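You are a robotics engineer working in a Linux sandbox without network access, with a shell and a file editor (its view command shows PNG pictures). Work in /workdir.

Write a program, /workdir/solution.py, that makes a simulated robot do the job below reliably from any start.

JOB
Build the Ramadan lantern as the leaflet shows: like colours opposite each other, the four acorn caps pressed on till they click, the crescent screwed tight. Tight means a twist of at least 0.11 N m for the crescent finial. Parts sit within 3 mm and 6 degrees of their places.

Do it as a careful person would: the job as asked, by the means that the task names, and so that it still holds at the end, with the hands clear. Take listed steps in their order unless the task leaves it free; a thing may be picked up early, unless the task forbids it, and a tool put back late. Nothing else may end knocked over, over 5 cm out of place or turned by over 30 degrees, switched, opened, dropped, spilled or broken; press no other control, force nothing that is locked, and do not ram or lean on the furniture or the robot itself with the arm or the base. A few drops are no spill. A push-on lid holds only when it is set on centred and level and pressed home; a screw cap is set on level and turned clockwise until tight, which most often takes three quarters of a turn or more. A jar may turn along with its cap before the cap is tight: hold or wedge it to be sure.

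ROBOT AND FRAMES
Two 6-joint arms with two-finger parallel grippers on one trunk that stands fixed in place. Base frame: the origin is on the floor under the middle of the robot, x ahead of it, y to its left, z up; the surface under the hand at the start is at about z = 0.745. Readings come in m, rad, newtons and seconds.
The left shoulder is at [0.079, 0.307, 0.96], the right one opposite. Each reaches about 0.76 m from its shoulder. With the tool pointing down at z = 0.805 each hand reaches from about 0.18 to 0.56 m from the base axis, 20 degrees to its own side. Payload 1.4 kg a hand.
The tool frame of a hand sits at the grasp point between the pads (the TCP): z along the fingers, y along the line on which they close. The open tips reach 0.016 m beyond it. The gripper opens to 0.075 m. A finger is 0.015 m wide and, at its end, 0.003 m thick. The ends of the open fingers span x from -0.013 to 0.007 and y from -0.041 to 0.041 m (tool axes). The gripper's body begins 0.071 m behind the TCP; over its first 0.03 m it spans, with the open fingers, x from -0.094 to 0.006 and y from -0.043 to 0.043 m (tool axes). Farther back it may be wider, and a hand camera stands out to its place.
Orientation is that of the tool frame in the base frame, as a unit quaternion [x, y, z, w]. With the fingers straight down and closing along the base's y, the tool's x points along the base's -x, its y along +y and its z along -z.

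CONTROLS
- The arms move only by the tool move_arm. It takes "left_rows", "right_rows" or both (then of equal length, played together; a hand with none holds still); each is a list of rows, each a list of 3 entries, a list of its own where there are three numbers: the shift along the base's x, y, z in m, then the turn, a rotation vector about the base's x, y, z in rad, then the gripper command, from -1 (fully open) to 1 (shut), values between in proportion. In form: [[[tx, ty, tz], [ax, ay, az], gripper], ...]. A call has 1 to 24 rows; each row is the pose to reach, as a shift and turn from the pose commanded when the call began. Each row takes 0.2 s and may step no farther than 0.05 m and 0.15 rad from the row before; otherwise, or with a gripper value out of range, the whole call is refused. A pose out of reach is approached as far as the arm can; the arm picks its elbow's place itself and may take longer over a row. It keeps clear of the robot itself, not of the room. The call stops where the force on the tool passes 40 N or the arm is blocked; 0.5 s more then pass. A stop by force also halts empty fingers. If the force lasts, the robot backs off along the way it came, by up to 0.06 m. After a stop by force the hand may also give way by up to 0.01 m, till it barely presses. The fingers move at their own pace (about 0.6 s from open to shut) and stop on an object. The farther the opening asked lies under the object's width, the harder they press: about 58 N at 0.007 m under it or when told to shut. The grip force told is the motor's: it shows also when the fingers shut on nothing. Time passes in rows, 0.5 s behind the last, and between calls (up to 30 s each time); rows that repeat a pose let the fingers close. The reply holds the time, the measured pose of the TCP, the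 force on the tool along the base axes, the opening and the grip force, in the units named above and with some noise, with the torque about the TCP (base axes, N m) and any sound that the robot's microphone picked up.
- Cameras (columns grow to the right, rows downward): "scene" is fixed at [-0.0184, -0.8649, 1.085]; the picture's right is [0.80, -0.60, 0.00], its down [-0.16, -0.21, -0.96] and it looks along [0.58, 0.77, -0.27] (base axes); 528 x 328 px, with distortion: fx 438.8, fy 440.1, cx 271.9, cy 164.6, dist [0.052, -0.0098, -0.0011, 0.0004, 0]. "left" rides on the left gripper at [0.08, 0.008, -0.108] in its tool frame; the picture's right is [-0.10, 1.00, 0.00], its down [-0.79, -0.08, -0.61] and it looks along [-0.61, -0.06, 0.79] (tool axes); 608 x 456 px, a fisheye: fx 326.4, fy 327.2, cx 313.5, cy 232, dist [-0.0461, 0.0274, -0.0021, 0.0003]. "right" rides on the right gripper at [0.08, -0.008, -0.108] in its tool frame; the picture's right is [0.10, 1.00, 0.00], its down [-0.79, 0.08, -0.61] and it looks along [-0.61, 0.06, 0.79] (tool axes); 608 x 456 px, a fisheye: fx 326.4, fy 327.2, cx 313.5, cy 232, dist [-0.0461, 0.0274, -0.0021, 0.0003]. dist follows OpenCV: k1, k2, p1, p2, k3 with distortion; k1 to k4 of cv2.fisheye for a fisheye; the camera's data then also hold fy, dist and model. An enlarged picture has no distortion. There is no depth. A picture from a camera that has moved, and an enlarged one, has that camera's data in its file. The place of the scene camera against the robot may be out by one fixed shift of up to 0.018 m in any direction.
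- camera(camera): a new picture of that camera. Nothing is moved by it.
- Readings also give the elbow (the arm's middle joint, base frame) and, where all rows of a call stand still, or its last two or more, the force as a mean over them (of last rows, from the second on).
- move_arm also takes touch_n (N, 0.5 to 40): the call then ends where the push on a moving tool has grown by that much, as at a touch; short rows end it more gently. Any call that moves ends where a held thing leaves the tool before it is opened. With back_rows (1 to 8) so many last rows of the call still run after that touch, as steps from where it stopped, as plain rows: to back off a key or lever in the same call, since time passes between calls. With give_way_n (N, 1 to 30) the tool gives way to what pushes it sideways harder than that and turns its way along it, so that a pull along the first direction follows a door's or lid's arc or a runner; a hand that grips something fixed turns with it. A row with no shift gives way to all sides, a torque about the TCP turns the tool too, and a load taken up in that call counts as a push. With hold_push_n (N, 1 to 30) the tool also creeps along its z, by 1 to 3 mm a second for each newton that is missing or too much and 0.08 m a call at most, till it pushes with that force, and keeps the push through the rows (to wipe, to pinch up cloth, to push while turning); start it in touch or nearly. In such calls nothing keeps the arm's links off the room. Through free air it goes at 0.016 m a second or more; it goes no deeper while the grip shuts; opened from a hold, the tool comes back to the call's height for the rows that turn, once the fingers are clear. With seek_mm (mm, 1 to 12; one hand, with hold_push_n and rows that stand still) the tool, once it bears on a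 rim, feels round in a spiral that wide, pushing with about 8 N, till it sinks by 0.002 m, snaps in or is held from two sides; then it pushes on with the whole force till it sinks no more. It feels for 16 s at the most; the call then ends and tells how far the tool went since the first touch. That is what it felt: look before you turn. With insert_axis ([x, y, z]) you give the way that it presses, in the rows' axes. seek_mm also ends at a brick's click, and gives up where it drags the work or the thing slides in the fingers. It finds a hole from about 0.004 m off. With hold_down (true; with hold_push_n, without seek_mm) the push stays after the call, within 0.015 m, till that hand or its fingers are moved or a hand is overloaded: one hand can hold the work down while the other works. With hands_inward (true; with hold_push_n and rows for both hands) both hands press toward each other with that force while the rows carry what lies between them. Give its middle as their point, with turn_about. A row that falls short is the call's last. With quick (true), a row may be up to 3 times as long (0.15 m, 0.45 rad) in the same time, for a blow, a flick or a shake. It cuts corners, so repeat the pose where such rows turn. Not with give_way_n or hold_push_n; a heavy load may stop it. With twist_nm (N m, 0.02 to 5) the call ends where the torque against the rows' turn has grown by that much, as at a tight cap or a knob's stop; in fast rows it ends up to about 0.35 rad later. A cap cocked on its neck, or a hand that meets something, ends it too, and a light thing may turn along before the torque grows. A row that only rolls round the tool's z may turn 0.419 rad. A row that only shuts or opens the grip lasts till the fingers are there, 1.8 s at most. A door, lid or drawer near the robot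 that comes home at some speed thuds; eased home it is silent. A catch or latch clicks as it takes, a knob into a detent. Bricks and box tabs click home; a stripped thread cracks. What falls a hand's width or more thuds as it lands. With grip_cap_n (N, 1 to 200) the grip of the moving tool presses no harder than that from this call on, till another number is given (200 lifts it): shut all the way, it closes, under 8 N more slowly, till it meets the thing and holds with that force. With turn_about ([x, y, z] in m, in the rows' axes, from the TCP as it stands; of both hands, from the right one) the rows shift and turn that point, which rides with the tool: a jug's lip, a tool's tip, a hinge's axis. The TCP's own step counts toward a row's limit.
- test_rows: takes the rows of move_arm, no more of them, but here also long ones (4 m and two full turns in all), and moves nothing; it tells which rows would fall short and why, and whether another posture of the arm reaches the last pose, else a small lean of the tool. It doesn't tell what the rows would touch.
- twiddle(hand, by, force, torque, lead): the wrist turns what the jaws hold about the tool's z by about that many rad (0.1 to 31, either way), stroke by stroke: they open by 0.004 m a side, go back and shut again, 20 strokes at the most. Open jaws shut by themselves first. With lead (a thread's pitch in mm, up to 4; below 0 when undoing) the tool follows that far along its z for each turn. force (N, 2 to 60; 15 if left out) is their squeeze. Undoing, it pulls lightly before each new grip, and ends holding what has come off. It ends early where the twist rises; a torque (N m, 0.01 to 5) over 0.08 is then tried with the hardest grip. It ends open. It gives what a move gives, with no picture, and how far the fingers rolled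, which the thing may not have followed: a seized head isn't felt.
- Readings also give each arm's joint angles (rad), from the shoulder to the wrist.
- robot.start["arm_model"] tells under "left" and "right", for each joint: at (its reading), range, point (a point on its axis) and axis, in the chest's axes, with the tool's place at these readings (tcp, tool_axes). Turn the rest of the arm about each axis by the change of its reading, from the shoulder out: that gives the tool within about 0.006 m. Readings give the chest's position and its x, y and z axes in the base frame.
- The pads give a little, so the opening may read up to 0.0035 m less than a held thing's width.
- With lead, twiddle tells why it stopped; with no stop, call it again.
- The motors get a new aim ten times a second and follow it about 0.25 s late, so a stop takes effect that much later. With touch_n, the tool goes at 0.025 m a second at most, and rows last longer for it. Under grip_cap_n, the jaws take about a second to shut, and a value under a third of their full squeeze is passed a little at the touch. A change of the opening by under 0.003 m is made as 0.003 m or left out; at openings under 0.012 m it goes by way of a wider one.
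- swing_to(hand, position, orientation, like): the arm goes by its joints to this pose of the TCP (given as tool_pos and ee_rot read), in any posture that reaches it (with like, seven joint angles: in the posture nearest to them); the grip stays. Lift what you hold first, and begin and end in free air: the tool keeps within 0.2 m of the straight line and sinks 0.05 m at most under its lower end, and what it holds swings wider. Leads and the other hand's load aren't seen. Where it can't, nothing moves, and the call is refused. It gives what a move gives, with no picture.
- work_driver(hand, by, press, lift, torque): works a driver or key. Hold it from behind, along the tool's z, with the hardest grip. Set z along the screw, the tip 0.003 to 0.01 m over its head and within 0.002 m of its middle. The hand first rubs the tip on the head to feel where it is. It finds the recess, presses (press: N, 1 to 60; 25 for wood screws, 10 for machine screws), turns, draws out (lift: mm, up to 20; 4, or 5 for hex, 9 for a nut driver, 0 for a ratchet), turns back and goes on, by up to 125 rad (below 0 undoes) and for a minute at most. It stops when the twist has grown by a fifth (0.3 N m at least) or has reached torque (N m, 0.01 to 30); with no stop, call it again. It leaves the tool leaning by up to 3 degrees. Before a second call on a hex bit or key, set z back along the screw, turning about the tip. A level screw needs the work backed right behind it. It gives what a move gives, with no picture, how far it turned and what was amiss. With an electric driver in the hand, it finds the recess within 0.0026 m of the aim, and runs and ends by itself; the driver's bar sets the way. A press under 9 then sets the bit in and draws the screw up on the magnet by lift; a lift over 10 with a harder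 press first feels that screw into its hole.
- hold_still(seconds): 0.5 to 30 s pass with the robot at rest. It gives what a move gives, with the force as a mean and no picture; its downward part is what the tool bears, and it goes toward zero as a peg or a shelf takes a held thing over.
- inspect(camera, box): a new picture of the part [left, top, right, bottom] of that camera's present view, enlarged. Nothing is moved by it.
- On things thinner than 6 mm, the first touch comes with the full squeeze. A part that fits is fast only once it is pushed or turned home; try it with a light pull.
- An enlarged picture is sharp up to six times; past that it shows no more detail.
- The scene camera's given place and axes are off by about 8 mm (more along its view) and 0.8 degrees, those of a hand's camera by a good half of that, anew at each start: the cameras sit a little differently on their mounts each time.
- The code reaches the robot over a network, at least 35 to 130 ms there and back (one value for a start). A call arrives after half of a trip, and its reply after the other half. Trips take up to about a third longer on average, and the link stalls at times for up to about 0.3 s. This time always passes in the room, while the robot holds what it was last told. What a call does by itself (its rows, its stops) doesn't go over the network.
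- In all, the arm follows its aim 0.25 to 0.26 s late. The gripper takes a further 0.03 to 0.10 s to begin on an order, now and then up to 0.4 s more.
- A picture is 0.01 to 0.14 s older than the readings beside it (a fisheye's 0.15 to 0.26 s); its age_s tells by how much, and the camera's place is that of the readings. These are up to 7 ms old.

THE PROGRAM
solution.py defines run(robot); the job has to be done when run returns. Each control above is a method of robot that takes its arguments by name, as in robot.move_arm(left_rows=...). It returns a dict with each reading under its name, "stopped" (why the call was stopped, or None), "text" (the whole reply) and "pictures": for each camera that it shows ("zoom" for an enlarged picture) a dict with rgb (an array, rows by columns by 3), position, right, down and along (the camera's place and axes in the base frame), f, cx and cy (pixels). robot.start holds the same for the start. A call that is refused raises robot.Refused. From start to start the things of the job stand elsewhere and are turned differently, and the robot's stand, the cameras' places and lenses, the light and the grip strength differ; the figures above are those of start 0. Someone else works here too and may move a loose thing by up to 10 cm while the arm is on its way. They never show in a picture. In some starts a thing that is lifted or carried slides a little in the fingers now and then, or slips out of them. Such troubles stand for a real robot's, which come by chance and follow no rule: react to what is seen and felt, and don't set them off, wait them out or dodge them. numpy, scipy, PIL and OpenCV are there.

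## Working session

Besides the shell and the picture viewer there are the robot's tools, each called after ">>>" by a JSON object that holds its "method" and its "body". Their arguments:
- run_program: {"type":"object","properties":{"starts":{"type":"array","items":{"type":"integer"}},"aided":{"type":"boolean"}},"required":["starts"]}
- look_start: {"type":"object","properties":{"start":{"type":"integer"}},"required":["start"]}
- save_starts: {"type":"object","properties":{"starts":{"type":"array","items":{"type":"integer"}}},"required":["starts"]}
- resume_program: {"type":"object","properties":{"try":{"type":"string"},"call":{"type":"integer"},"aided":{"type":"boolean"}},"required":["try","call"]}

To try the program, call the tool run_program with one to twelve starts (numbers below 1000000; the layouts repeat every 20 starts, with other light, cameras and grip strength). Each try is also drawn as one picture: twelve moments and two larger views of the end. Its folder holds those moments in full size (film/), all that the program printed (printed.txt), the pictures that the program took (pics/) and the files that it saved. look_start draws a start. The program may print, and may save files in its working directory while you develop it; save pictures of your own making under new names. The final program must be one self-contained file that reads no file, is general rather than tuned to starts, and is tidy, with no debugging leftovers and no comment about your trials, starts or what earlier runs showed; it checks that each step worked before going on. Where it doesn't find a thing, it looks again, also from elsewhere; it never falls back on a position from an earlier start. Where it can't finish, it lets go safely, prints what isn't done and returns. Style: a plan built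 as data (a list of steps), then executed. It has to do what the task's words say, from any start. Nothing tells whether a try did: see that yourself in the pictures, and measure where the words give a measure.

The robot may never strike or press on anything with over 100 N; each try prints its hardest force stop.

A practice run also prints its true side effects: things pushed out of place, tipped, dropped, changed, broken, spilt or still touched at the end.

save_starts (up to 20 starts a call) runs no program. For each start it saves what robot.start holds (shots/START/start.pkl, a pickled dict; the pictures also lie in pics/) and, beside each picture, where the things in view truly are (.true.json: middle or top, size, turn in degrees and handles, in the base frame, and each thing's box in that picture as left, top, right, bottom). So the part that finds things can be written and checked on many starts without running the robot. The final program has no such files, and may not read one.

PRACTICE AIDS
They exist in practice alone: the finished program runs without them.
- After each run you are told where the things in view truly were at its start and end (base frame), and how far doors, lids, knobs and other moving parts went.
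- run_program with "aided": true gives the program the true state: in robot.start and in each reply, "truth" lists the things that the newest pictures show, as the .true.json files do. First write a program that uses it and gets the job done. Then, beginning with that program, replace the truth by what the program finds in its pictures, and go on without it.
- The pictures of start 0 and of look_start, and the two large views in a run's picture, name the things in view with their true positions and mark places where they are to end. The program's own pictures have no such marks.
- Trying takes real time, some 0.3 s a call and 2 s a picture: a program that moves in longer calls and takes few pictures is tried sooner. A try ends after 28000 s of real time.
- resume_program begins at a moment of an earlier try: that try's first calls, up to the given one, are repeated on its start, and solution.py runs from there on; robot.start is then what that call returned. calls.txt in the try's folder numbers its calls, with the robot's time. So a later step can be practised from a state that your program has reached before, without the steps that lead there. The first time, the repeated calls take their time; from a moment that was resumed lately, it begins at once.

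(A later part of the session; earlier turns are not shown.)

>>> {"method": "run_program", "body": {"starts": [21,22,23,24,26,27,28,29,30,32,33,35]}}

```text
start 21: the program ran to its end; ended at 2619 s after 1112 calls; force stops 0; side effects: none; picture: runs/030_start21/film.png
truly, at the start (base frame, m): brass lantern base middle [0.461, 0.01, 0.805], turned -74.0 degrees; grooved pillar middle [0.345, 0.216, 0.797], turned -90.0 degrees; grooved pillar middle [0.409, 0.215, 0.797], turned -90.0 degrees; grooved pillar middle [0.473, 0.215, 0.797], turned -90.0 degrees; grooved pillar middle [0.537, 0.214, 0.797], turned -90.0 degrees; red glass pane middle [0.382, 0.415, 0.794], turned -90.0 degrees; green glass pane middle [0.381, 0.31, 0.794], turned -90.0 degrees; green glass pane middle [0.502, 0.414, 0.794], turned -90.0 degrees; red glass pane middle [0.501, 0.309, 0.794], turned -90.0 degrees; candle holder middle [0.366, -0.148, 0.759], turned -14.0 degrees; battery candle middle [0.356, -0.225, 0.781], turned -42.0 degrees; lantern top plate middle [0.472, -0.184, 0.758], turned -84.0 degrees; lantern dome middle [0.529, -0.288, 0.786], turned 150.0 degrees; acorn cap middle [0.366, -0.373, 0.757], turned -140.0 degrees; acorn cap middle [0.409, -0.271, 0.757], turned 149.0 degrees; acorn cap middle [0.498, -0.385, 0.757], turned -5.0 degrees
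truly, at the end (base frame, m): brass lantern base middle [0.352, -0.019, 0.805], turned -67.0 degrees; grooved pillar middle [0.374, 0.034, 0.804], turned -157.0 degrees; grooved pillar middle [0.405, -0.04, 0.804], turned -157.0 degrees; grooved pillar middle [0.3, 0.002, 0.804], turned -157.0 degrees; grooved pillar middle [0.331, -0.072, 0.804], turned -157.0 degrees; green glass pane middle [0.368, -0.056, 0.806], turned -157.0 degrees; green glass pane middle [0.337, 0.018, 0.806], turned -157.0 degrees; red glass pane middle [0.315, -0.034, 0.806], turned 113.0 degrees; lantern top plate middle [0.352, -0.019, 0.86], turned -68.0 degrees; lantern dome middle [0.352, -0.019, 0.896], turned -159.0 degrees; acorn cap middle [0.405, -0.04, 0.865], turned -51.0 degrees; acorn cap middle [0.3, 0.002, 0.865], turned -25.0 degrees; acorn cap middle [0.332, -0.072, 0.865], turned -131.0 degrees; acorn cap middle [0.373, 0.033, 0.865], turned 73.0 degrees; crescent finial middle [0.352, -0.019, 0.948], turned -159.0 degrees; fittings tray middle [0.43, -0.259, 0.751], turned -84.0 degrees
While trying to slide pillar 2 over its rod: the pillar does not go in
While trying to press acorn cap 2 onto its rod: something is in the fingers' way
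done

start 22: the program ran to its end; ended at 2600 s after 1161 calls; force stops 0; side effects: none; picture: runs/030_start22/film.png
truly, at the start (base frame, m): brass lantern base middle [0.485, 0.102, 0.805], turned -65.0 degrees; grooved pillar middle [0.391, 0.317, 0.797], turned -93.0 degrees; grooved pillar middle [0.455, 0.314, 0.797], turned -93.0 degrees; grooved pillar middle [0.518, 0.31, 0.797], turned -93.0 degrees; grooved pillar middle [0.582, 0.307, 0.797], turned -93.0 degrees; red glass pane middle [0.438, 0.515, 0.794], turned -93.0 degrees; green glass pane middle [0.432, 0.41, 0.794], turned -93.0 degrees; green glass pane middle [0.557, 0.508, 0.794], turned -93.0 degrees; red glass pane middle [0.552, 0.404, 0.794], turned -93.0 degrees; candle holder middle [0.439, -0.145, 0.759], turned -31.0 degrees; battery candle middle [0.372, -0.166, 0.781], turned -64.0 degrees; lantern top plate middle [0.545, -0.093, 0.758], turned -90.0 degrees; lantern dome middle [0.565, -0.208, 0.786], turned -90.0 degrees; acorn cap middle [0.595, -0.284, 0.757], turned 121.0 degrees; acorn cap middle [0.451, -0.085, 0.757], turned 121.0 degrees; acorn cap middle [0.37, -0.302, 0.757], turned -115.0 degrees
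truly, at the end (base frame, m): brass lantern base middle [0.357, 0.061, 0.805], turned -71.0 degrees; grooved pillar middle [0.408, 0.036, 0.804], turned 109.0 degrees; grooved pillar middle [0.306, 0.086, 0.804], turned 19.0 degrees; grooved pillar middle [0.332, 0.01, 0.804], turned -161.0 degrees; green glass pane middle [0.37, 0.024, 0.806], turned -161.0 degrees; red glass pane middle [0.319, 0.048, 0.806], turned 109.0 degrees; lantern top plate middle [0.357, 0.061, 0.86], turned -72.0 degrees; lantern dome middle [0.357, 0.061, 0.896], turned -74.0 degrees; acorn cap middle [0.408, 0.036, 0.865], turned -72.0 degrees; acorn cap middle [0.382, 0.112, 0.865], turned 86.0 degrees; acorn cap middle [0.306, 0.086, 0.865], turned 52.0 degrees; acorn cap middle [0.332, 0.01, 0.865], turned 155.0 degrees; crescent finial middle [0.357, 0.061, 0.948], turned -166.0 degrees; pane tray middle [0.493, 0.422, 0.758], turned -93.0 degrees; fittings tray middle [0.495, -0.163, 0.751], turned -90.0 degrees
While trying to draw the base within reach: the base is not where it was
While trying to press acorn cap 4 onto its rod: the acorn cap is not where it was
done

start 23: the program ran to its end; ended at 1684 s after 846 calls; force stops 0; side effects: fanous dome is still touched; picture: runs/030_start23/film.png
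truly, at the start (base frame, m): brass lantern base middle [0.403, -0.068, 0.805], turned -97.0 degrees; grooved pillar middle [0.297, 0.123, 0.797], turned -92.0 degrees; grooved pillar middle [0.361, 0.121, 0.797], turned -92.0 degrees; grooved pillar middle [0.425, 0.119, 0.797], turned -92.0 degrees; grooved pillar middle [0.489, 0.117, 0.797], turned -92.0 degrees; red glass pane middle [0.339, 0.322, 0.794], turned -92.0 degrees; green glass pane middle [0.336, 0.217, 0.794], turned -92.0 degrees; green glass pane middle [0.459, 0.318, 0.794], turned -92.0 degrees; red glass pane middle [0.456, 0.213, 0.794], turned -92.0 degrees; candle holder middle [0.347, -0.261, 0.759], turned 45.0 degrees; battery candle middle [0.397, -0.401, 0.781], turned -75.0 degrees; lantern top plate middle [0.445, -0.293, 0.758], turned -90.0 degrees; lantern dome middle [0.467, -0.46, 0.786], turned 28.0 degrees; acorn cap middle [0.295, -0.381, 0.757], turned 44.0 degrees; acorn cap middle [0.565, -0.405, 0.752], turned -8.0 degrees; acorn cap middle [0.308, -0.316, 0.757], turned -94.0 degrees
truly, at the end (base frame, m): brass lantern base middle [0.348, -0.011, 0.805], turned -97.0 degrees; grooved pillar middle [0.393, 0.024, 0.804], turned -8.0 degrees; grooved pillar middle [0.382, -0.055, 0.804], turned -98.0 degrees; grooved pillar middle [0.313, 0.035, 0.804], turned -7.0 degrees; grooved pillar middle [0.303, -0.045, 0.804], turned 173.0 degrees; red glass pane middle [0.387, -0.016, 0.806], turned 82.0 degrees; green glass pane middle [0.343, -0.05, 0.806], turned -8.0 degrees; green glass pane middle [0.354, 0.029, 0.806], turned 172.0 degrees; red glass pane middle [0.308, -0.005, 0.806], turned -97.0 degrees; battery candle middle [0.346, -0.011, 0.791], turned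 -5.0 degrees; lantern top plate middle [0.348, -0.01, 0.86], turned -8.0 degrees; lantern dome middle [0.347, 0.013, 0.938], turned 79.0 degrees; acorn cap middle [0.382, -0.056, 0.865], turned -96.0 degrees; acorn cap middle [0.303, -0.045, 0.865], turned -78.0 degrees; acorn cap middle [0.313, 0.034, 0.865], turned 8.0 degrees; acorn cap middle [0.393, 0.024, 0.865], turned -32.0 degrees
While trying to press acorn cap 4 onto its rod: the right arm was stopped: stopped in row 6 (right hand): the held thing left the tool; the commanded pose is now the measured one
While trying to set the dome into the collar: the dome is not in the fingers as it should be
While trying to set the dome into the collar: the dome is not in the fingers as it should be
While trying to set the dome into the collar: the dome is not in the fingers as it should be
While trying to set the dome into the collar: the lantern is not where it was
While trying to set the dome into the collar: the lantern is not where it was
While trying to set the dome into the collar: the lantern is not where it was
step 17 set the dome into the collar : 6 tries have failed

start 24: the program ran to its end; ended at 2559 s after 1101 calls; force stops 0; side effects: none; picture: runs/030_start24/film.png
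truly, at the start (base frame, m): brass lantern base middle [0.45, 0.057, 0.805], turned -107.0 degrees; grooved pillar middle [0.299, 0.257, 0.797], turned -90.0 degrees; grooved pillar middle [0.363, 0.257, 0.797], turned -90.0 degrees; grooved pillar middle [0.427, 0.257, 0.797], turned -90.0 degrees; grooved pillar middle [0.491, 0.257, 0.797], turned -90.0 degrees; red glass pane middle [0.335, 0.457, 0.794], turned -90.0 degrees; green glass pane middle [0.335, 0.352, 0.794], turned -90.0 degrees; green glass pane middle [0.455, 0.457, 0.794], turned -90.0 degrees; red glass pane middle [0.455, 0.352, 0.794], turned -90.0 degrees; candle holder middle [0.292, -0.134, 0.759], turned 86.0 degrees; battery candle middle [0.352, -0.091, 0.781], turned -136.0 degrees; lantern top plate middle [0.443, -0.148, 0.758], turned -92.0 degrees; lantern dome middle [0.493, -0.284, 0.786], turned 52.0 degrees; acorn cap middle [0.313, -0.289, 0.757], turned -121.0 degrees; acorn cap middle [0.322, -0.352, 0.757], turned 158.0 degrees; acorn cap middle [0.286, -0.226, 0.757], turned 136.0 degrees
truly, at the end (base frame, m): brass lantern base middle [0.355, 0.027, 0.805], turned -145.0 degrees; grooved pillar middle [0.411, 0.017, 0.804], turned -144.0 degrees; grooved pillar middle [0.299, 0.037, 0.804], turned -145.0 degrees; grooved pillar middle [0.344, -0.029, 0.804], turned -145.0 degrees; green glass pane middle [0.378, -0.006, 0.806], turned -146.0 degrees; green glass pane middle [0.332, 0.061, 0.806], turned -145.0 degrees; red glass pane middle [0.322, 0.004, 0.806], turned 125.0 degrees; lantern top plate middle [0.355, 0.027, 0.86], turned 124.0 degrees; lantern dome middle [0.355, 0.027, 0.896], turned 122.0 degrees; acorn cap middle [0.365, 0.083, 0.865],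 turned 123.0 degrees; acorn cap middle [0.345, -0.028, 0.865], turned -85.0 degrees; acorn cap middle [0.41, 0.017, 0.865], turned -83.0 degrees; acorn cap middle [0.299, 0.037, 0.865], turned -39.0 degrees; crescent finial middle [0.355, 0.027, 0.948], turned -148.0 degrees; pane tray middle [0.395, 0.367, 0.758], turned -90.0 degrees; fittings tray middle [0.39, -0.216, 0.751], turned -92.0 degrees
While trying to press acorn cap 1 onto its rod: the acorn cap has moved
While trying to set the dome into the collar: the dome does not go in
done

start 26: the program ran to its end; ended at 2655 s after 1166 calls; force stops 0; side effects: none; picture: runs/030_start26/film.png
truly, at the start (base frame, m): brass lantern base middle [0.413, 0.035, 0.805], turned -65.0 degrees; grooved pillar middle [0.349, 0.207, 0.797], turned -90.0 degrees; grooved pillar middle [0.413, 0.207, 0.797], turned -90.0 degrees; grooved pillar middle [0.477, 0.207, 0.797], turned -90.0 degrees; grooved pillar middle [0.541, 0.207, 0.797], turned -90.0 degrees; red glass pane middle [0.385, 0.407, 0.794], turned -90.0 degrees; green glass pane middle [0.385, 0.302, 0.794], turned -90.0 degrees; green glass pane middle [0.505, 0.407, 0.794], turned -90.0 degrees; red glass pane middle [0.505, 0.302, 0.794], turned -90.0 degrees; candle holder middle [0.323, -0.32, 0.759], turned 7.0 degrees; battery candle middle [0.504, -0.405, 0.781], turned -178.0 degrees; lantern top plate middle [0.439, -0.204, 0.758], turned -4.0 degrees; lantern dome middle [0.43, -0.319, 0.786], turned -160.0 degrees; acorn cap middle [0.529, -0.205, 0.757], turned -77.0 degrees; acorn cap middle [0.558, -0.275, 0.757], turned -128.0 degrees; acorn cap middle [0.565, -0.349, 0.757], turned 3.0 degrees
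truly, at the end (base frame, m): brass lantern base middle [0.357, -0.012, 0.805], turned -116.0 degrees; grooved pillar middle [0.411, 0.007, 0.804], turned -117.0 degrees; grooved pillar middle [0.376, -0.065, 0.804], turned -116.0 degrees; grooved pillar middle [0.304, -0.03, 0.804], turned 154.0 degrees; green glass pane middle [0.34, -0.048, 0.806], turned 154.0 degrees; green glass pane middle [0.374, 0.025, 0.806], turned 154.0 degrees; lantern top plate middle [0.357, -0.012, 0.86], turned -117.0 degrees; lantern dome middle [0.357, -0.012, 0.896], turned -119.0 degrees; acorn cap middle [0.376, -0.065, 0.865], turned -81.0 degrees; acorn cap middle [0.339, 0.042, 0.865], turned -90.0 degrees; acorn cap middle [0.304, -0.03, 0.865], turned -130.0 degrees; acorn cap middle [0.411, 0.007, 0.865], turned -106.0 degrees; crescent finial middle [0.357, -0.012, 0.948], turned -31.0 degrees; fittings tray middle [0.433, -0.279, 0.751], turned -84.0 degrees; pane tray middle [0.445, 0.317, 0.758], turned -90.0 degrees
While trying to press acorn cap 3 onto its rod: something is in the fingers' way
While trying to press acorn cap 3 onto its rod: something is in the fingers' way
done

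start 27: the program ran to its end; ended at 2396 s after 1058 calls; force stops 0; side effects: none; picture: runs/030_start27/film.png
truly, at the start (base frame, m): brass lantern base middle [0.384, -0.045, 0.805], turned -104.0 degrees; grooved pillar middle [0.299, 0.161, 0.797], turned -91.0 degrees; grooved pillar middle [0.363, 0.16, 0.797], turned -91.0 degrees; grooved pillar middle [0.427, 0.158, 0.797], turned -91.0 degrees; grooved pillar middle [0.491, 0.157, 0.797], turned -91.0 degrees; red glass pane middle [0.339, 0.36, 0.794], turned -91.0 degrees; green glass pane middle [0.337, 0.255, 0.794], turned -91.0 degrees; green glass pane middle [0.459, 0.358, 0.794], turned -91.0 degrees; red glass pane middle [0.457, 0.253, 0.794], turned -91.0 degrees; candle holder middle [0.289, -0.218, 0.759], turned -115.0 degrees; battery candle middle [0.326, -0.413, 0.781], turned 157.0 degrees; lantern top plate middle [0.408, -0.221, 0.758], turned -87.0 degrees; lantern dome middle [0.47, -0.349, 0.786], turned -87.0 degrees; acorn cap middle [0.408, -0.373, 0.757], turned 81.0 degrees; acorn cap middle [0.406, -0.439, 0.757], turned 90.0 degrees; acorn cap middle [0.483, -0.414, 0.757], turned -82.0 degrees
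truly, at the end (base frame, m): brass lantern base middle [0.339, -0.016, 0.805], turned -101.0 degrees; grooved pillar middle [0.307, 0.032, 0.804], turned -11.0 degrees; grooved pillar middle [0.385, 0.016, 0.804], turned -101.0 degrees; grooved pillar middle [0.291, -0.047, 0.804], turned 169.0 degrees; grooved pillar middle [0.37, -0.062, 0.804], turned -102.0 degrees; green glass pane middle [0.33, -0.054, 0.806], turned -11.0 degrees; green glass pane middle [0.346, 0.024, 0.806], turned 169.0 degrees; red glass pane middle [0.299, -0.008, 0.806], turned -101.0 degrees; lantern top plate middle [0.339, -0.016, 0.86], turned 168.0 degrees; lantern dome middle [0.339, -0.016, 0.896], turned -14.0 degrees; acorn cap middle [0.307, 0.031, 0.865], turned -30.0 degrees; acorn cap middle [0.37, -0.062, 0.865], turned -133.0 degrees; acorn cap middle [0.385, 0.016, 0.865], turned -20.0 degrees; acorn cap middle [0.292, -0.047, 0.865], turned -117.0 degrees; crescent finial middle [0.339, -0.016, 0.948], turned 166.0 degrees; pane tray middle [0.397, 0.269, 0.758], turned -91.0 degrees
While trying to press acorn cap 2 onto its rod: the acorn cap has moved
While trying to set the dome into the collar: the dome does not sit in its place
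done

start 28: the program ran to its end; ended at 2556 s after 1082 calls; force stops 0; side effects: none; picture: runs/030_start28/film.png
truly, at the start (base frame, m): brass lantern base middle [0.423, 0.008, 0.805], turned -104.0 degrees; grooved pillar middle [0.299, 0.157, 0.797], turned -90.0 degrees; grooved pillar middle [0.363, 0.157, 0.797], turned -90.0 degrees; grooved pillar middle [0.427, 0.157, 0.797], turned -90.0 degrees; grooved pillar middle [0.491, 0.157, 0.797], turned -90.0 degrees; red glass pane middle [0.335, 0.357, 0.794], turned -90.0 degrees; green glass pane middle [0.335, 0.252, 0.794], turned -90.0 degrees; green glass pane middle [0.455, 0.357, 0.794], turned -90.0 degrees; red glass pane middle [0.455, 0.252, 0.794], turned -90.0 degrees; candle holder middle [0.29, -0.221, 0.759], turned -94.0 degrees; battery candle middle [0.275, -0.429, 0.781], turned 166.0 degrees; lantern top plate middle [0.422, -0.261, 0.758], turned -94.0 degrees; lantern dome middle [0.468, -0.376, 0.786], turned 48.0 degrees; acorn cap middle [0.368, -0.348, 0.757], turned 160.0 degrees; acorn cap middle [0.348, -0.231, 0.757], turned 3.0 degrees; acorn cap middle [0.384, -0.383, 0.757], turned 138.0 degrees
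truly, at the end (base frame, m): brass lantern base middle [0.359, 0.012, 0.805], turned -115.0 degrees; grooved pillar middle [0.34, 0.066, 0.804], turned -25.0 degrees; grooved pillar middle [0.413, 0.031, 0.804], turned -115.0 degrees; grooved pillar middle [0.378, -0.041, 0.804], turned -116.0 degrees; grooved pillar middle [0.306, -0.007, 0.804], turned -26.0 degrees; red glass pane middle [0.395, -0.005, 0.806], turned 65.0 degrees; green glass pane middle [0.342, -0.024, 0.806], turned -25.0 degrees; green glass pane middle [0.376, 0.048, 0.806], turned 155.0 degrees; red glass pane middle [0.322, 0.029, 0.806], turned -115.0 degrees; lantern top plate middle [0.359, 0.012, 0.86], turned -26.0 degrees; lantern dome middle [0.359, 0.012, 0.896], turned 152.0 degrees; acorn cap middle [0.34, 0.065, 0.865], turned 170.0 degrees; acorn cap middle [0.306, -0.007, 0.865], turned -132.0 degrees; acorn cap middle [0.378, -0.041, 0.865], turned -119.0 degrees; acorn cap middle [0.413, 0.031, 0.865], turned -64.0 degrees; crescent finial middle [0.359, 0.012, 0.948], turned 152.0 degrees
While trying to slide a red pane into the grooves: there is no free way for the right hand
While trying to slide a red pane into the grooves: there is no free way for the right hand
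While trying to slide a red pane into the grooves: there is no free way for the right hand
While trying to press acorn cap 1 onto its rod: the fingers missed the acorn cap
done

start 29: the program ran to its end; ended at 2943 s after 1270 calls; force stops 0; side effects: none; picture: runs/030_start29/film.png
truly, at the start (base frame, m): brass lantern base middle [0.446, 0.106, 0.805], turned -60.0 degrees; grooved pillar middle [0.291, 0.266, 0.797], turned -93.0 degrees; grooved pillar middle [0.355, 0.263, 0.797], turned -93.0 degrees; grooved pillar middle [0.419, 0.26, 0.797], turned -93.0 degrees; grooved pillar middle [0.483, 0.257, 0.797], turned -93.0 degrees; red glass pane middle [0.337, 0.464, 0.794], turned -93.0 degrees; green glass pane middle [0.332, 0.359, 0.794], turned -93.0 degrees; green glass pane middle [0.457, 0.458, 0.794], turned -93.0 degrees; red glass pane middle [0.451, 0.353, 0.794], turned -93.0 degrees; candle holder middle [0.31, -0.113, 0.759], turned -90.0 degrees; battery candle middle [0.347, -0.183, 0.781], turned 122.0 degrees; lantern top plate middle [0.445, -0.143, 0.758], turned -90.0 degrees; lantern dome middle [0.496, -0.278, 0.786], turned -90.0 degrees; acorn cap middle [0.285, -0.201, 0.757], turned -24.0 degrees; acorn cap middle [0.581, -0.305, 0.752], turned -62.0 degrees; acorn cap middle [0.269, -0.101, 0.757], turned 133.0 degrees
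truly, at the end (base frame, m): brass lantern base middle [0.352, 0.035, 0.805], turned 5.0 degrees; grooved pillar middle [0.308, 0.071, 0.804], turned 5.0 degrees; grooved pillar middle [0.389, 0.078, 0.804], turned -85.0 degrees; grooved pillar middle [0.396, -0.002, 0.804], turned -176.0 degrees; grooved pillar middle [0.316, -0.009, 0.804], turned 95.0 degrees; green glass pane middle [0.356, -0.005, 0.806], turned -175.0 degrees; green glass pane middle [0.348, 0.075, 0.806], turned -175.0 degrees; red glass pane middle [0.312, 0.031, 0.806], turned 95.0 degrees; lantern top plate middle [0.352, 0.035, 0.86], turned -86.0 degrees; lantern dome middle [0.352, 0.035, 0.896], turned -87.0 degrees; acorn cap middle [0.389, 0.078, 0.865], turned -154.0 degrees; acorn cap middle [0.396, -0.002, 0.865], turned -87.0 degrees; acorn cap middle [0.316, -0.009, 0.865], turned -146.0 degrees; acorn cap middle [0.309, 0.071, 0.865], turned -164.0 degrees; crescent finial middle [0.352, 0.035, 0.948], turned -179.0 degrees; pane tray middle [0.392, 0.371, 0.758], turned -93.0 degrees
While trying to press acorn cap 2 onto its rod: something is in the fingers' way
While trying to press acorn cap 2 onto its rod: something is in the fingers' way
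While trying to press acorn cap 4 onto its rod: the left arm was stopped: it fell short
While trying to press acorn cap 4 onto its rod: the left arm was stopped: it fell short
While trying to press acorn cap 4 onto its rod: the left arm was stopped: it fell short
While trying to press acorn cap 4 onto its rod: the left arm was stopped: it fell short
While trying to press acorn cap 4 onto its rod: the left arm was stopped: it fell short
done

start 30: the program ran to its end; ended at 2308 s after 1104 calls; force stops 0; side effects: none; picture: runs/030_start30/film.png
truly, at the start (base frame, m): brass lantern base middle [0.526, 0.111, 0.805], turned -75.0 degrees; grooved pillar middle [0.394, 0.273, 0.797], turned -93.0 degrees; grooved pillar middle [0.458, 0.269, 0.797], turned -93.0 degrees; grooved pillar middle [0.522, 0.265, 0.797], turned -93.0 degrees; grooved pillar middle [0.585, 0.262, 0.797], turned -93.0 degrees; red glass pane middle [0.441, 0.47, 0.794], turned -93.0 degrees; green glass pane middle [0.435, 0.365, 0.794], turned -93.0 degrees; green glass pane middle [0.561, 0.464, 0.794], turned -93.0 degrees; red glass pane middle [0.555, 0.359, 0.794], turned -93.0 degrees; candle holder middle [0.383, -0.125, 0.759], turned -174.0 degrees; battery candle middle [0.378, -0.269, 0.781], turned 49.0 degrees; lantern top plate middle [0.533, -0.169, 0.758], turned -92.0 degrees; lantern dome middle [0.577, -0.285, 0.786], turned -115.0 degrees; acorn cap middle [0.433, -0.34, 0.757], turned 146.0 degrees; acorn cap middle [0.488, -0.34, 0.757], turned -95.0 degrees; acorn cap middle [0.665, -0.2, 0.752], turned 31.0 degrees
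truly, at the end (base frame, m): brass lantern base middle [0.367, 0.018, 0.805], turned -121.0 degrees; grooved pillar middle [0.422, 0.032, 0.804], turned -121.0 degrees; grooved pillar middle [0.381, -0.036, 0.804], turned -122.0 degrees; grooved pillar middle [0.312, 0.005, 0.804], turned 149.0 degrees; red glass pane middle [0.401, -0.002, 0.806], turned 59.0 degrees; green glass pane middle [0.346, -0.016, 0.806], turned 149.0 degrees; lantern top plate middle [0.366, 0.018, 0.86], turned -31.0 degrees; lantern dome middle [0.367, 0.017, 0.896], turned -31.0 degrees; acorn cap middle [0.422, 0.032, 0.865], turned 98.0 degrees; acorn cap middle [0.381, -0.036, 0.865], turned -153.0 degrees; acorn cap middle [0.312, 0.004, 0.865], turned -102.0 degrees; crescent finial middle [0.524, -0.356, 0.772], turned -72.0 degrees; fittings tray middle [0.481, -0.237, 0.751], turned -92.0 degrees; pane tray middle [0.495, 0.377, 0.758], turned -93.0 degrees; festive lantern leaflet middle [0.788, 0.08, 0.878], turned -84.0 degrees
While trying to slide a red pane into the grooves: the red pane does not go in
While trying to slide a red pane into the grooves: the red pane does not go in
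While trying to slide a red pane into the grooves: the red pane does not go in
While trying to press acorn cap 2 onto its rod: the acorn cap has moved
While trying to press acorn cap 3 onto its rod: the acorn cap is not where it was
While trying to press acorn cap 3 onto its rod: something is in the fingers' way
While trying to press acorn cap 3 onto its rod: something is in the fingers' way
While trying to press acorn cap 3 onto its rod: something is in the fingers' way
While trying to screw the crescent onto the dome: the crescent is not where it was
While trying to screw the crescent onto the dome: the crescent is not where it was
While trying to screw the crescent onto the dome: the crescent cannot be got at
While trying to screw the crescent onto the dome: the crescent cannot be got at
While trying to screw the crescent onto the dome: the crescent cannot be got at
While trying to screw the crescent onto the dome: the crescent cannot be got at
step 18 screw the crescent onto the dome : 6 tries have failed

start 32: the program ran to its end; ended at 777 s after 379 calls; force stops 0; side effects: none; picture: runs/030_start32/film.png
truly, at the start (base frame, m): brass lantern base middle [0.431, -0.008, 0.805], turned -110.0 degrees; grooved pillar middle [0.353, 0.223, 0.797], turned -91.0 degrees; grooved pillar middle [0.417, 0.222, 0.797], turned -91.0 degrees; grooved pillar middle [0.481, 0.22, 0.797], turned -91.0 degrees; grooved pillar middle [0.545, 0.219, 0.797], turned -91.0 degrees; red glass pane middle [0.394, 0.422, 0.794], turned -91.0 degrees; green glass pane middle [0.392, 0.318, 0.794], turned -91.0 degrees; green glass pane middle [0.514, 0.42, 0.794], turned -91.0 degrees; red glass pane middle [0.511, 0.315, 0.794], turned -91.0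 degrees; candle holder middle [0.325, -0.153, 0.759], turned 107.0 degrees; battery candle middle [0.365, -0.245, 0.781], turned 18.0 degrees; lantern top plate middle [0.476, -0.224, 0.758], turned 30.0 degrees; lantern dome middle [0.528, -0.343, 0.786], turned 6.0 degrees; acorn cap middle [0.473, -0.328, 0.757], turned 26.0 degrees; acorn cap middle [0.325, -0.288, 0.757], turned -170.0 degrees; acorn cap middle [0.365, -0.341, 0.757], turned -76.0 degrees
truly, at the end (base frame, m): brass lantern base middle [0.358, 0.013, 0.805], turned -122.0 degrees; grooved pillar middle [0.412, 0.026, 0.804], turned -122.0 degrees; grooved pillar middle [0.371, -0.042, 0.804], turned -121.0 degrees; grooved pillar middle [0.386, 0.253, 0.758], turned 17.0 degrees; grooved pillar middle [0.345, 0.069, 0.804], turned -122.0 degrees; red glass pane middle [0.394, 0.423, 0.794], turned -91.0 degrees; green glass pane middle [0.391, 0.318, 0.794], turned -91.0 degrees; green glass pane middle [0.514, 0.42, 0.794], turned -91.0 degrees; red glass pane middle [0.511, 0.315, 0.794], turned -91.0 degrees; candle holder middle [0.358, 0.012, 0.766], turned 72.0 degrees; battery candle middle [0.358, 0.012, 0.791], turned 168.0 degrees; lantern top plate middle [0.476, -0.224, 0.758], turned 30.0 degrees; lantern dome middle [0.528, -0.343, 0.786], turned 6.0 degrees; acorn cap middle [0.474, -0.329, 0.757], turned -68.0 degrees; acorn cap middle [0.326, -0.29, 0.757], turned -75.0 degrees; acorn cap middle [0.365, -0.343, 0.757], turned -88.0 degrees
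While trying to slide pillar 3 over its rod: the pillar is not in the fingers as it should be
While trying to slide pillar 3 over its rod: the pillar is not in the fingers as it should be
While trying to slide pillar 3 over its rod: the pillar is not in the fingers as it should be
While trying to slide pillar 3 over its rod: the pillar is not where it was
While trying to slide pillar 4 over its rod: the pillar cannot be got at
While trying to slide pillar 4 over its rod: the pillar cannot be got at
While trying to slide pillar 4 over its rod: the pillar cannot be got at
While trying to slide pillar 4 over its rod: the pillar cannot be got at
While trying to slide pillar 4 over its rod: the pillar cannot be got at
While trying to slide pillar 4 over its rod: the pillar cannot be got at
step 7 slide pillar 4 over its rod : 6 tries have failed

start 33: the program ran to its end; ended at 1431 s after 675 calls; force stops 0; side effects: none; picture: runs/030_start33/film.png
truly, at the start (base frame, m): brass lantern base middle [0.4, 0.106, 0.805], turned -94.0 degrees; grooved pillar middle [0.302, 0.305, 0.797], turned -89.0 degrees; grooved pillar middle [0.366, 0.307, 0.797], turned -89.0 degrees; grooved pillar middle [0.43, 0.308, 0.797], turned -89.0 degrees; grooved pillar middle [0.494, 0.309, 0.797], turned -89.0 degrees; red glass pane middle [0.333, 0.506, 0.794], turned -89.0 degrees; green glass pane middle [0.336, 0.401, 0.794], turned -89.0 degrees; green glass pane middle [0.453, 0.509, 0.794], turned -89.0 degrees; red glass pane middle [0.456, 0.404, 0.794], turned -89.0 degrees; candle holder middle [0.305, -0.056, 0.759], turned -89.0 degrees; battery candle middle [0.336, -0.158, 0.781], turned 146.0 degrees; lantern top plate middle [0.468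, -0.087, 0.758], turned -179.0 degrees; lantern dome middle [0.464, -0.197, 0.786], turned -89.0 degrees; acorn cap middle [0.272, -0.266, 0.757], turned 4.0 degrees; acorn cap middle [0.403, -0.183, 0.757], turned 78.0 degrees; acorn cap middle [0.465, -0.268, 0.757], turned -48.0 degrees
truly, at the end (base frame, m): brass lantern base middle [0.383, 0.087, 0.805], turned -89.0 degrees; grooved pillar middle [0.342, 0.127, 0.804], turned -89.0 degrees; grooved pillar middle [0.422, 0.128, 0.804], turned -89.0 degrees; grooved pillar middle [0.423, 0.048, 0.804], turned -89.0 degrees; grooved pillar middle [0.343, 0.047, 0.804], turned 1.0 degrees; green glass pane middle [0.382, 0.047, 0.806], turned -179.0 degrees; green glass pane middle [0.383, 0.127, 0.806], turned -179.0 degrees; red glass pane middle [0.342, 0.087, 0.806], turned 91.0 degrees; lantern top plate middle [0.382, 0.086, 0.86], turned -89.0 degrees; lantern dome middle [0.464, -0.197, 0.786], turned -89.0 degrees; acorn cap middle [0.272, -0.266, 0.757], turned 4.0 degrees; acorn cap middle [0.403, -0.183, 0.757], turned 78.0 degrees; acorn cap middle [0.422, 0.128, 0.865], turned 1.0 degrees; acorn cap middle [0.266, -0.054, 0.757], turned 82.0 degrees; crescent finial middle [0.362, -0.246, 0.756], turned -57.0 degrees; fittings tray middle [0.393, -0.154, 0.751], turned -89.0 degrees
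While trying to set the candle holder into the base: something is in the fingers' way
While trying to slide a green pane into the grooves: the green pane has moved
While trying to press acorn cap 2 onto its rod: something is in the fingers' way
While trying to press acorn cap 2 onto its rod: the right arm was stopped: it fell short
While trying to press acorn cap 2 onto its rod: the right arm was stopped: it fell short
While trying to press acorn cap 2 onto its rod: the right arm was stopped: it fell short
While trying to press acorn cap 2 onto its rod: the right arm was stopped: it fell short
While trying to press acorn cap 2 onto its rod: the right arm was stopped: it fell short
step 14 press acorn cap 2 onto its rod : 6 tries have failed

start 35: the program ran to its end; ended at 1556 s after 753 calls; force stops 0; side effects: fanous acorn2 is still touched; picture: runs/030_start35/film.png
truly, at the start (base frame, m): brass lantern base middle [0.428, -0.008, 0.805], turned -84.0 degrees; grooved pillar middle [0.349, 0.207, 0.797], turned -90.0 degrees; grooved pillar middle [0.413, 0.207, 0.797], turned -90.0 degrees; grooved pillar middle [0.477, 0.207, 0.797], turned -90.0 degrees; grooved pillar middle [0.541, 0.207, 0.797], turned -90.0 degrees; red glass pane middle [0.385, 0.407, 0.794], turned -90.0 degrees; green glass pane middle [0.385, 0.302, 0.794], turned -90.0 degrees; green glass pane middle [0.505, 0.407, 0.794], turned -90.0 degrees; red glass pane middle [0.505, 0.302, 0.794], turned -90.0 degrees; candle holder middle [0.391, -0.15, 0.759], turned 92.0 degrees; battery candle middle [0.37, -0.211, 0.781], turned 86.0 degrees; lantern top plate middle [0.494, -0.186, 0.758], turned -91.0 degrees; lantern dome middle [0.511, -0.301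, 0.786], turned -91.0 degrees; acorn cap middle [0.454, -0.275, 0.757], turned 136.0 degrees; acorn cap middle [0.442, -0.334, 0.757], turned 25.0 degrees; acorn cap middle [0.32, -0.334, 0.757], turned -155.0 degrees
truly, at the end (base frame, m): brass lantern base middle [0.36, -0.012, 0.805], turned -79.0 degrees; grooved pillar middle [0.391, 0.035, 0.804], turned -168.0 degrees; grooved pillar middle [0.407, -0.044, 0.804], turned -169.0 degrees; grooved pillar middle [0.312, 0.02, 0.804], turned -169.0 degrees; grooved pillar middle [0.328, -0.059, 0.804], turned -168.0 degrees; red glass pane middle [0.398, -0.004, 0.806], turned 101.0 degrees; green glass pane middle [0.352, 0.027, 0.806], turned -169.0 degrees; candle holder middle [0.359, -0.011, 0.766], turned 102.0 degrees; battery candle middle [0.359, -0.011, 0.791], turned 103.0 degrees; lantern top plate middle [0.359, -0.012, 0.86], turned -79.0 degrees; lantern dome middle [0.511, -0.301, 0.786], turned -91.0 degrees; acorn cap middle [0.407, -0.044, 0.865], turned -114.0 degrees; acorn cap middle [0.391, 0.035, 0.865], turned -92.0 degrees; acorn cap middle [0.335, -0.05, 0.898], turned -89.0 degrees; acorn cap middle [0.322, -0.164, 0.757], turned -16.0 degrees; crescent finial middle [0.484, -0.371, 0.772], turned -91.0 degrees
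While trying to press acorn cap 1 onto its rod: the acorn cap is not where it was
While trying to press acorn cap 3 onto its rod: the acorn cap is not in the fingers as it should be
While trying to press acorn cap 3 onto its rod: the lantern is not where it was
While trying to press acorn cap 3 onto its rod: the lantern is not where it was
While trying to press acorn cap 3 onto its rod: the lantern is not where it was
While trying to press acorn cap 3 onto its rod: the acorn cap is not in the fingers as it should be
While trying to press acorn cap 3 onto its rod: the lantern is not where it was
step 15 press acorn cap 3 onto its rod : 6 tries have failed
```

```bash
cd /workdir; cat dev/lg; echo; dev/lg 030_start33 | awk '/STEP 14/{f=1} f' | head -70 | cut -c1-230
```

```text
#!/bin/bash
# lg RUN [grep -v pattern] : compact log
cut -c1-400 /workdir/runs/$1/log.txt | sed 's/  */ /g; s/, /,/g; s/\.0\([],]\)/\1/g; s/ F \[[^]]*\]//' | grep -Ev "${2:-settle|set_gap|withdraw}"

1257.2 STEP 14 press acorn cap 2 onto its rod
1266.0 fit140 examine cap q0.84 n86 s1.3 [0.5,19.4,0.7,0.7,1.8,169.2] 
1266.0 > grasp acorn cap right at [ 0.283 -0.261 0.758] tilt -14 head -86 cost 0.77
1275.6 fit141 grasp cap q0.82 n133 s1.2 [-1.9,-4.3,-0.6,0.3,0,0.4] FAR near0.57
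1284.8 reach_down n12 off [-0.7,-0.8,5,0.5,0.2,-0.1] z 29.3 w 28.4 
1287.2 reach_down n9 off [-0.8,-0.7,5,0.6,0.2,-0.1] z 29.3 w 28.4 
1289.6 reach_down n9 off [-0.7,-0.9,5,0.7,0.2,-0.4] z 29.3 w 28.4 
1289.6 SAID While trying to press acorn cap 2 onto its rod: something is in the fingers' way
1290.4 relax n1 off [-0.8,0.9,0.4,0,0.2,0.2] z 29.3 w 28.4 M [-0.04,0.07,0.05] 
1355.5 stock [0.386 0.09 ] [('dome',471,-193),('crescent',369,-243),('cap',407,-179),('cap',273,-51),('cap',277,-261)]
1368.6 fit142 examine cap q0.84 n89 s0.9 [17.2,-6.2,-1.3,-2.3,0.3,-155.5] 
1368.6 > grasp acorn cap right at [ 0.272 -0.051 0.756] tilt -8 head 172 cost 1.48
1378.6 fit143 grasp cap q0.85 n131 s2.3 [-2,1.1,0.9,-0.3,-1,0.4] far+0.00
1379.8 ! move_arm None {'right hand out of reach,approached as far as the arm can': "row 1 (row 1: the arm would meet the robot's body; short by 0.008 m and 0.017 rad)"}
1379.8 SAID While trying to press acorn cap 2 onto its rod: the right arm was stopped: it fell short
1380.6 relax n1 off [-0.2,-0,-0,-0,0,0] z 65.7 w 28.4 M [0.02,0.08,-0.02] 
1387.3 fit144 examine cap q0.83 n133 s0.3 [1.4,-0.1,0.6,0.5,-0.2,0.3] 
1387.3 > grasp acorn cap right at [ 0.272 -0.05 0.758] tilt -10 head 173 cost 1.51
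1392.4 fit145 grasp cap q0.83 n131 s1.1 [-1,0.3,0.1,0.1,0.1,-0.2] far+0.00
1393.6 ! move_arm None {'right hand out of reach,approached as far as the arm can': "row 1 (row 1: the arm would meet the robot's body; short by 0.011 m and 0.017 rad)"}
1393.6 SAID While trying to press acorn cap 2 onto its rod: the right arm was stopped: it fell short
1394.4 relax n1 off [0.1,0.2,-0.1,0,-0,-0] z 68.6 w 28.4 M [0.02,0.08,-0.07] 
1400.6 fit146 examine cap q0.79 n133 s0.1 [0.4,0.1,-0.4,-0,0,0.2] 
1400.6 > grasp acorn cap right at [ 0.271 -0.049 0.757] tilt -9 head 173 cost 1.59
1405.0 fit147 grasp cap q0.85 n131 s0.8 [-0.3,0.2,0.4,0.1,0,-0.3] far+0.00
1406.2 ! move_arm None {'right hand out of reach,approached as far as the arm can': "row 1 (row 1: the arm would meet the robot's body; short by 0.013 m and 0.035 rad)"}
1406.2 SAID While trying to press acorn cap 2 onto its rod: the right arm was stopped: it fell short
1407.0 relax n1 off [-0,0.1,0,0,-0,0] z 70.8 w 28.4 M [0,0.05,0.02] 
1407.8 ! move_arm None {'right hand out of reach,approached as far as the arm can': "row 1 (row 1: the arm would meet the robot's body; short by 0.008 m and 0.017 rad)"}
1412.7 fit148 examine cap q0.79 n131 s0.2 [-0.3,-0.4,-0.2,-0.1,0.1,0.2] 
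1412.7 > grasp acorn cap right at [ 0.271 -0.049 0.758] tilt -9 head 172 cost 1.65
1417.1 fit149 grasp cap q0.84 n131 s0.7 [0.6,0,-0.1,0,-0,-0.1] far+0.00
1418.3 ! move_arm None {'right hand out of reach,approached as far as the arm can': "row 1 (row 1: the arm would meet the robot's body; short by 0.011 m and 0.035 rad)"}
1418.3 SAID While trying to press acorn cap 2 onto its rod: the right arm was stopped: it fell short
1419.1 relax n1 off [0,0,0,0,0,0] z 67.0 w 28.4 M [-0.01,0.1,-0.06] 
1425.2 fit150 examine cap q0.81 n131 s0.2 [-0.8,-0.9,-0.2,0,0.1,0.2] 
1425.2 > grasp acorn cap right at [ 0.27 -0.05 0.757] tilt -9 head 173 cost 1.70
1429.7 fit151 grasp cap q0.85 n129 s1.3 [0.7,1,0,0,-0.1,-0.4] far+0.00
1431.0 ! move_arm None {'right hand out of reach,approached as far as the arm can': "row 1 (row 1: the arm would meet the robot's body; short by 0.013 m and 0.035 rad)"}
1431.0 SAID While trying to press acorn cap 2 onto its rod: the right arm was stopped: it fell short
1431.0 TROUBLE 6 tries have failed
```

```bash
cd /workdir; cat > dev/said <<'EOF'
#!/bin/bash
# said RUN PATTERN [before] [after] [nth]: log around the nth SAID line that matches
/workdir/dev/lg $1 "${6:-settle|set_gap|withdraw|relax}" | cut -c1-${W:-170} | awk -v p="$2" -v b=${3:-8} -v a=${4:-0} -v nth=${5:-1} '{l[NR]=$0} /SAID/ && $0~p {c++; if(c==nth) m=NR} END{for(i=m-b;i<=m+a;i++) print l[i]}'
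EOF
chmod +x dev/said; for r in 21 26 29; do echo == $r; dev/said 030_start$r "cap.*way" 7 9; done; echo == 30; dev/said 030_start30 "cap 2" 4 50 | grep -v reach_down
```

```text
== 21
1056.1 STEP 14 press acorn cap 2 onto its rod
1063.4 fit140 examine cap q0.84 n131 s1.3 [-2.7,1.7,1.7,-0.8,0.7,1.1] 
1063.4 > grasp acorn cap right at [ 0.354 -0.375 0.759] tilt -29 head -139 cost 0.78
1069.0 fit141 grasp cap q0.76 n114 s2.7 [1.1,-2.1,-1,-0.1,1.2,0.2] far+0.06
1078.4 reach_down n12 off [2,-3,1.2,-0.3,-0.4,-0.1] z 25.1 w 28.2 
1080.9 reach_down n9 off [2.2,-2,1.2,-0.3,-0.6,0.1] z 25.2 w 28.2 
1083.3 reach_down n9 off [1.1,-3.2,1.4,-0.2,-0.5,0.1] z 25.3 w 28.2 
1083.3 SAID While trying to press acorn cap 2 onto its rod: something is in the fingers' way
1160.4 stock [ 0.345 -0.021] [('dome',523,-291),('crescent',559,-383),('cap',401,-273),('cap',357,-375),('cap',491,-387)]
1169.9 fit142 examine cap q0.83 n86 s1.0 [12.3,14.4,-0.8,2.4,2.3,161.1] 
1169.9 > grasp acorn cap right at [ 0.357 -0.375 0.757] tilt -23 head -140 cost 0.98
1177.2 fit143 grasp cap q0.76 n110 s2.7 [-1.6,-2.1,1.6,-0.9,-1.4,0.8] far-0.00
1184.0 reach_down n12 off [2.1,-1.7,0.3,-0.1,-0.3,0.1] z 24.8 w 28.2 
1186.4 reach_down n9 off [1.4,-2.1,0.5,-0.2,-0.3,-0.1] z 25.1 w 28.2 
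1188.9 reach_down n9 off [-0.1,-1.9,0.4,-0.1,-0.2,-0.1] z 25.0 w 28.2 
1192.5 fit144 check_hold cap q0.79 n107 s0.5 [0.6,0.1,-1.7,0,3,-0] FAR near0.67
1201.4 > carry tilt 68 head 113 room 0.27
== 26
1132.0 STEP 15 press acorn cap 3 onto its rod
1137.5 fit147 examine cap q0.88 n131 s0.9 [-16.7,6.7,-0.3,-1.2,0.7,159.2] 
1137.5 > grasp acorn cap right at [ 0.549 -0.285 0.757] tilt 11 head -39 cost 0.92
1141.6 fit148 grasp cap q0.86 n121 s1.7 [0.4,-1.1,1,0.3,-0.4,0.2] far+0.00
1153.4 reach_down n12 off [1.8,1.7,3.8,-0.1,-0.5,0] z 28.8 w 28.1 
1155.8 reach_down n9 off [1.9,-0.9,4,-0.1,-0.6,-0.2] z 28.9 w 28.1 
1158.2 reach_down n9 off [2.9,0.1,3.5,0,-0.6,0] z 28.5 w 28.1 
1158.2 SAID While trying to press acorn cap 3 onto its rod: something is in the fingers' way
1221.7 stock [ 0.352 -0.017] [('dome',423,-327),('crescent',334,-179),('cap',557,-357),('cap',549,-285)]
1234.9 fit149 examine cap q0.89 n89 s1.4 [-16.9,9.7,1.8,-1.3,-1,158.9] 
1234.9 > grasp acorn cap right at [ 0.549 -0.284 0.759] tilt 11 head -39 cost 0.95
1241.2 fit150 grasp cap q0.86 n123 s1.4 [0.6,-0.8,-0.5,-0.5,-0.2,0.3] far+0.02
1253.0 reach_down n12 off [1.8,0.8,2.8,0.1,-0,0.1] z 28.4 w 28.1 
1255.4 reach_down n9 off [0.3,0.4,2.9,0.1,-0,0.3] z 28.5 w 28.1 
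1257.7 reach_down n9 off [1.5,-1.9,3.1,0.1,-0.4,-0.2] z 28.6 w 28.1 
1257.7 SAID While trying to press acorn cap 3 onto its rod: something is in the fingers' way
1322.2 stock [ 0.352 -0.017] [('dome',421,-327),('crescent',335,-179),('cap',549,-283),('cap',557,-357)]
== 29
1027.2 STEP 14 press acorn cap 2 onto its rod
1034.2 fit136 examine cap q0.80 n90 s2.0 [-7.2,-12.9,-1.4,-2.2,-0.6,139.4] 
1034.2 > grasp acorn cap right at [ 0.264 -0.099 0.756] tilt -15 head -41 cost 2.14
1038.6 fit137 grasp cap q0.87 n92 s2.1 [1.6,1.2,-0.3,-0.1,-0.8,0.4] far+0.01
1050.7 reach_down n12 off [2.2,2.3,5.3,0.5,-0.2,-0.3] z 27.9 w 33.1 
1053.1 reach_down n9 off [2.8,2.1,5.5,0.8,-0.3,-0.5] z 28.1 w 33.1 
1055.7 reach_down n9 off [3.2,1.8,5.3,0.9,-0.2,-0.4] z 27.9 w 33.1 
1055.7 SAID While trying to press acorn cap 2 onto its rod: something is in the fingers' way
1123.2 stock [0.346 0.038] [('dome',501,-275),('crescent',333,-297),('cap',583,-299),('cap',501,-347),('cap',263,-101)]
1134.5 fit138 examine cap q0.83 n127 s1.0 [1.1,-1.2,-1.3,-0.3,-0.8,7.9] 
1134.5 > grasp acorn cap right at [ 0.502 -0.347 0.756] tilt 16 head 21 cost 2.23
1138.5 fit139 grasp cap q0.79 n121 s1.4 [-0,0.2,1.4,0.5,0.3,0] far+0.00
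1150.5 reach_down n12 off [3.9,-0.2,7.6,0.2,-1,0.1] z 31.8 w 28.1 
1152.9 reach_down n9 off [4.6,-0.2,7.5,-0,-1,-0.1] z 31.7 w 28.1 
1155.4 reach_down n9 off [4.4,-1.2,7.5,-0.2,-1.1,0] z 31.7 w 28.1 
1155.4 SAID While trying to press acorn cap 2 onto its rod: something is in the fingers' way
1226.7 stock [0.346 0.038] [('dome',499,-273),('crescent',333,-297),('cap',581,-301),('cap',499,-349),('cap',265,-101)]
== 30
1212.6 fit163 examine cap q0.40 n94 s2.1 [-8.6,2.6,-0.5,0.5,2.3,15.9] 
1220.7 fit164 examine cap q0.47 n69 s1.8 [-9.6,-2.7,-1.4,3.2,3,-44.1] 
1220.7 > grasp acorn cap right at [ 0.506 -0.364 0.757] tilt -26 head 118 cost 1.32
1229.3 fit165 grasp cap q0.28 n112 s2.6 [2.4,-3.4,-2.1,-3.7,-1.2,2.1] far+0.07
1229.3 SAID While trying to press acorn cap 2 onto its rod: the acorn cap has moved
1307.2 stock [0.361 0.01 ] [('dome',567,-297),('cap',655,-215),('cap',511,-367),('cap',477,-353)]
1319.2 fit166 examine cap q0.86 n133 s0.6 [-1.8,-0,-0.5,-0.6,0.3,6.9] 
1319.2 > grasp acorn cap right at [ 0.476 -0.353 0.757] tilt -14 head -99 cost 0.84
1324.9 fit167 grasp cap q0.81 n131 s1.2 [-0.7,-0.9,-0,-0.2,0.1,-0] far-0.00
1335.0 fit168 check_hold cap q0.76 n107 s2.4 [1.1,0.1,0.1,0.1,-0.6,-0.3] far+0.01
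1340.9 > carry tilt 74 head 43 room 0.30
1340.9 fit169 check_hold cap q0.72 n108 s1.2 [0.3,0,-0.5,0.1,0.3,-0.2] far+0.01
1340.9 fit170 sight_lantern lantern q0.70 n593 s4.2 [1.4,0.6,2.8,-0.3,-0,-0.7] FAR near0.50
1345.4 fit171 check_hold cap q0.76 n108 s0.3 [0.1,-0,-0.1,-0,0.1,0] far+0.01
1345.4 fit172 sight_lantern lantern q0.66 n628 s4.0 [1.2,-1.2,2.5,-0.2,-0.3,0.2] FAR near0.45
1352.2 feel_down n10 off [-0.2,-0.3,-2.4,-0.2,0.6,0.2] z 129.7 w 13.3 
1353.7 release n5 off [-0.4,0.9,-0,0.2,-0.1,0.1] z 129.7 w 13.3 
1359.2 fit173 <genexpr> cap q0.82 n76 s1.0 [-0.5,-0,-1.2,0.5,-1.4,0] far-0.00
1359.2 fit174 examine cap q0.82 n74 s0.6 [-0.8,-0.3,-0.4,3,-2.2,-0.1] 
1359.2 fit175 sight_lantern lantern q0.65 n1037 s3.0 [-1.4,1.7,0.6,0,-0.2,0.7] far+0.00
1359.2 > on pin [0.7,-1.6,4.5,-0,-0.8,74.6]
1359.2 > clasp acorn cap right tilt 0 head -62 cost 0.67 yaw -30 z 111.5
1365.2 fit176 sight_lantern lantern q0.69 n622 s2.1 [-1.9,-0.6,0.2,0.1,-0.1,0.3] far-0.00
1376.3 press_on n8 off [0.1,-0.6,2.3,0.3,0,-0.1] z 133.0 w 13.9 
1378.0 ! move_arm None {'heard': 'snap'}
1378.0 press_on n6 off [0.2,0.6,1.7,-0,-0.1,0] z 132.4 w 13.9 
1381.0 press_on n12 off [1,-0.7,0.7,0.1,-0.1,0] z 131.4 w 13.9 
1385.2 STEP 15 press acorn cap 3 onto its rod
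1389.2 fit177 examine cap q0.42 n67 s1.1 [-14,-2.7,-1,4.8,2.6,-85.8] 
1396.1 fit178 examine cap q0.37 n84 s1.2 [-5.8,10.9,-1.5,-1.8,7.3,61.4] 
1396.1 SAID While trying to press acorn cap 3 onto its rod: the acorn cap is not where it was
1461.9 stock [0.36 0.011] [('dome',567,-299),('crescent',517,-367),('cap',655,-213),('cap',471,-307)]
1473.9 fit179 examine cap q0.79 n83 s0.7 [-15.1,9.1,-1.1,-0.5,0.5,151.7] 
1473.9 > grasp acorn cap right at [ 0.656 -0.214 0.751] tilt -30 head 134 cost 2.51
1478.2 fit180 grasp cap q0.84 n93 s1.8 [5.1,2.5,1.6,-1.4,-1.3,-0.1] FAR near0.30
1492.0 SAID While trying to press acorn cap 3 onto its rod: something is in the fingers' way
1568.3 stock [0.36 0.011] [('dome',569,-299),('crescent',520,-367),('cap',655,-213),('cap',471,-307)]
1580.8 fit181 examine cap q0.74 n88 s1.5 [-8.6,14.6,-0.2,-2.9,1.9,150.4] 
1580.8 > grasp acorn cap right at [ 0.662 -0.209 0.753] tilt -23 head 133 cost 2.19
1585.4 fit182 grasp cap q0.81 n72 s2.5 [-6.8,-7,-1.1,0.7,0.7,0.2] FAR near0.24
1599.3 SAID While trying to press acorn cap 3 onto its rod: something is in the fingers' way
1664.8 stock [0.36 0.011] [('dome',567,-299),('crescent',511,-363),('cap',655,-213),('cap',471,-309)]
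1677.1 fit183 examine cap q0.83 n92 s1.0 [-14.1,8.1,-1.6,-2,1.3,150.5] 
1677.1 > grasp acorn cap right at [ 0.657 -0.215 0.751] tilt -32 head 133 cost 2.36
1681.2 fit184 grasp cap q0.83 n93 s1.7 [4.2,4.2,1.2,-0.3,-0.3,1] FAR near0.19
```

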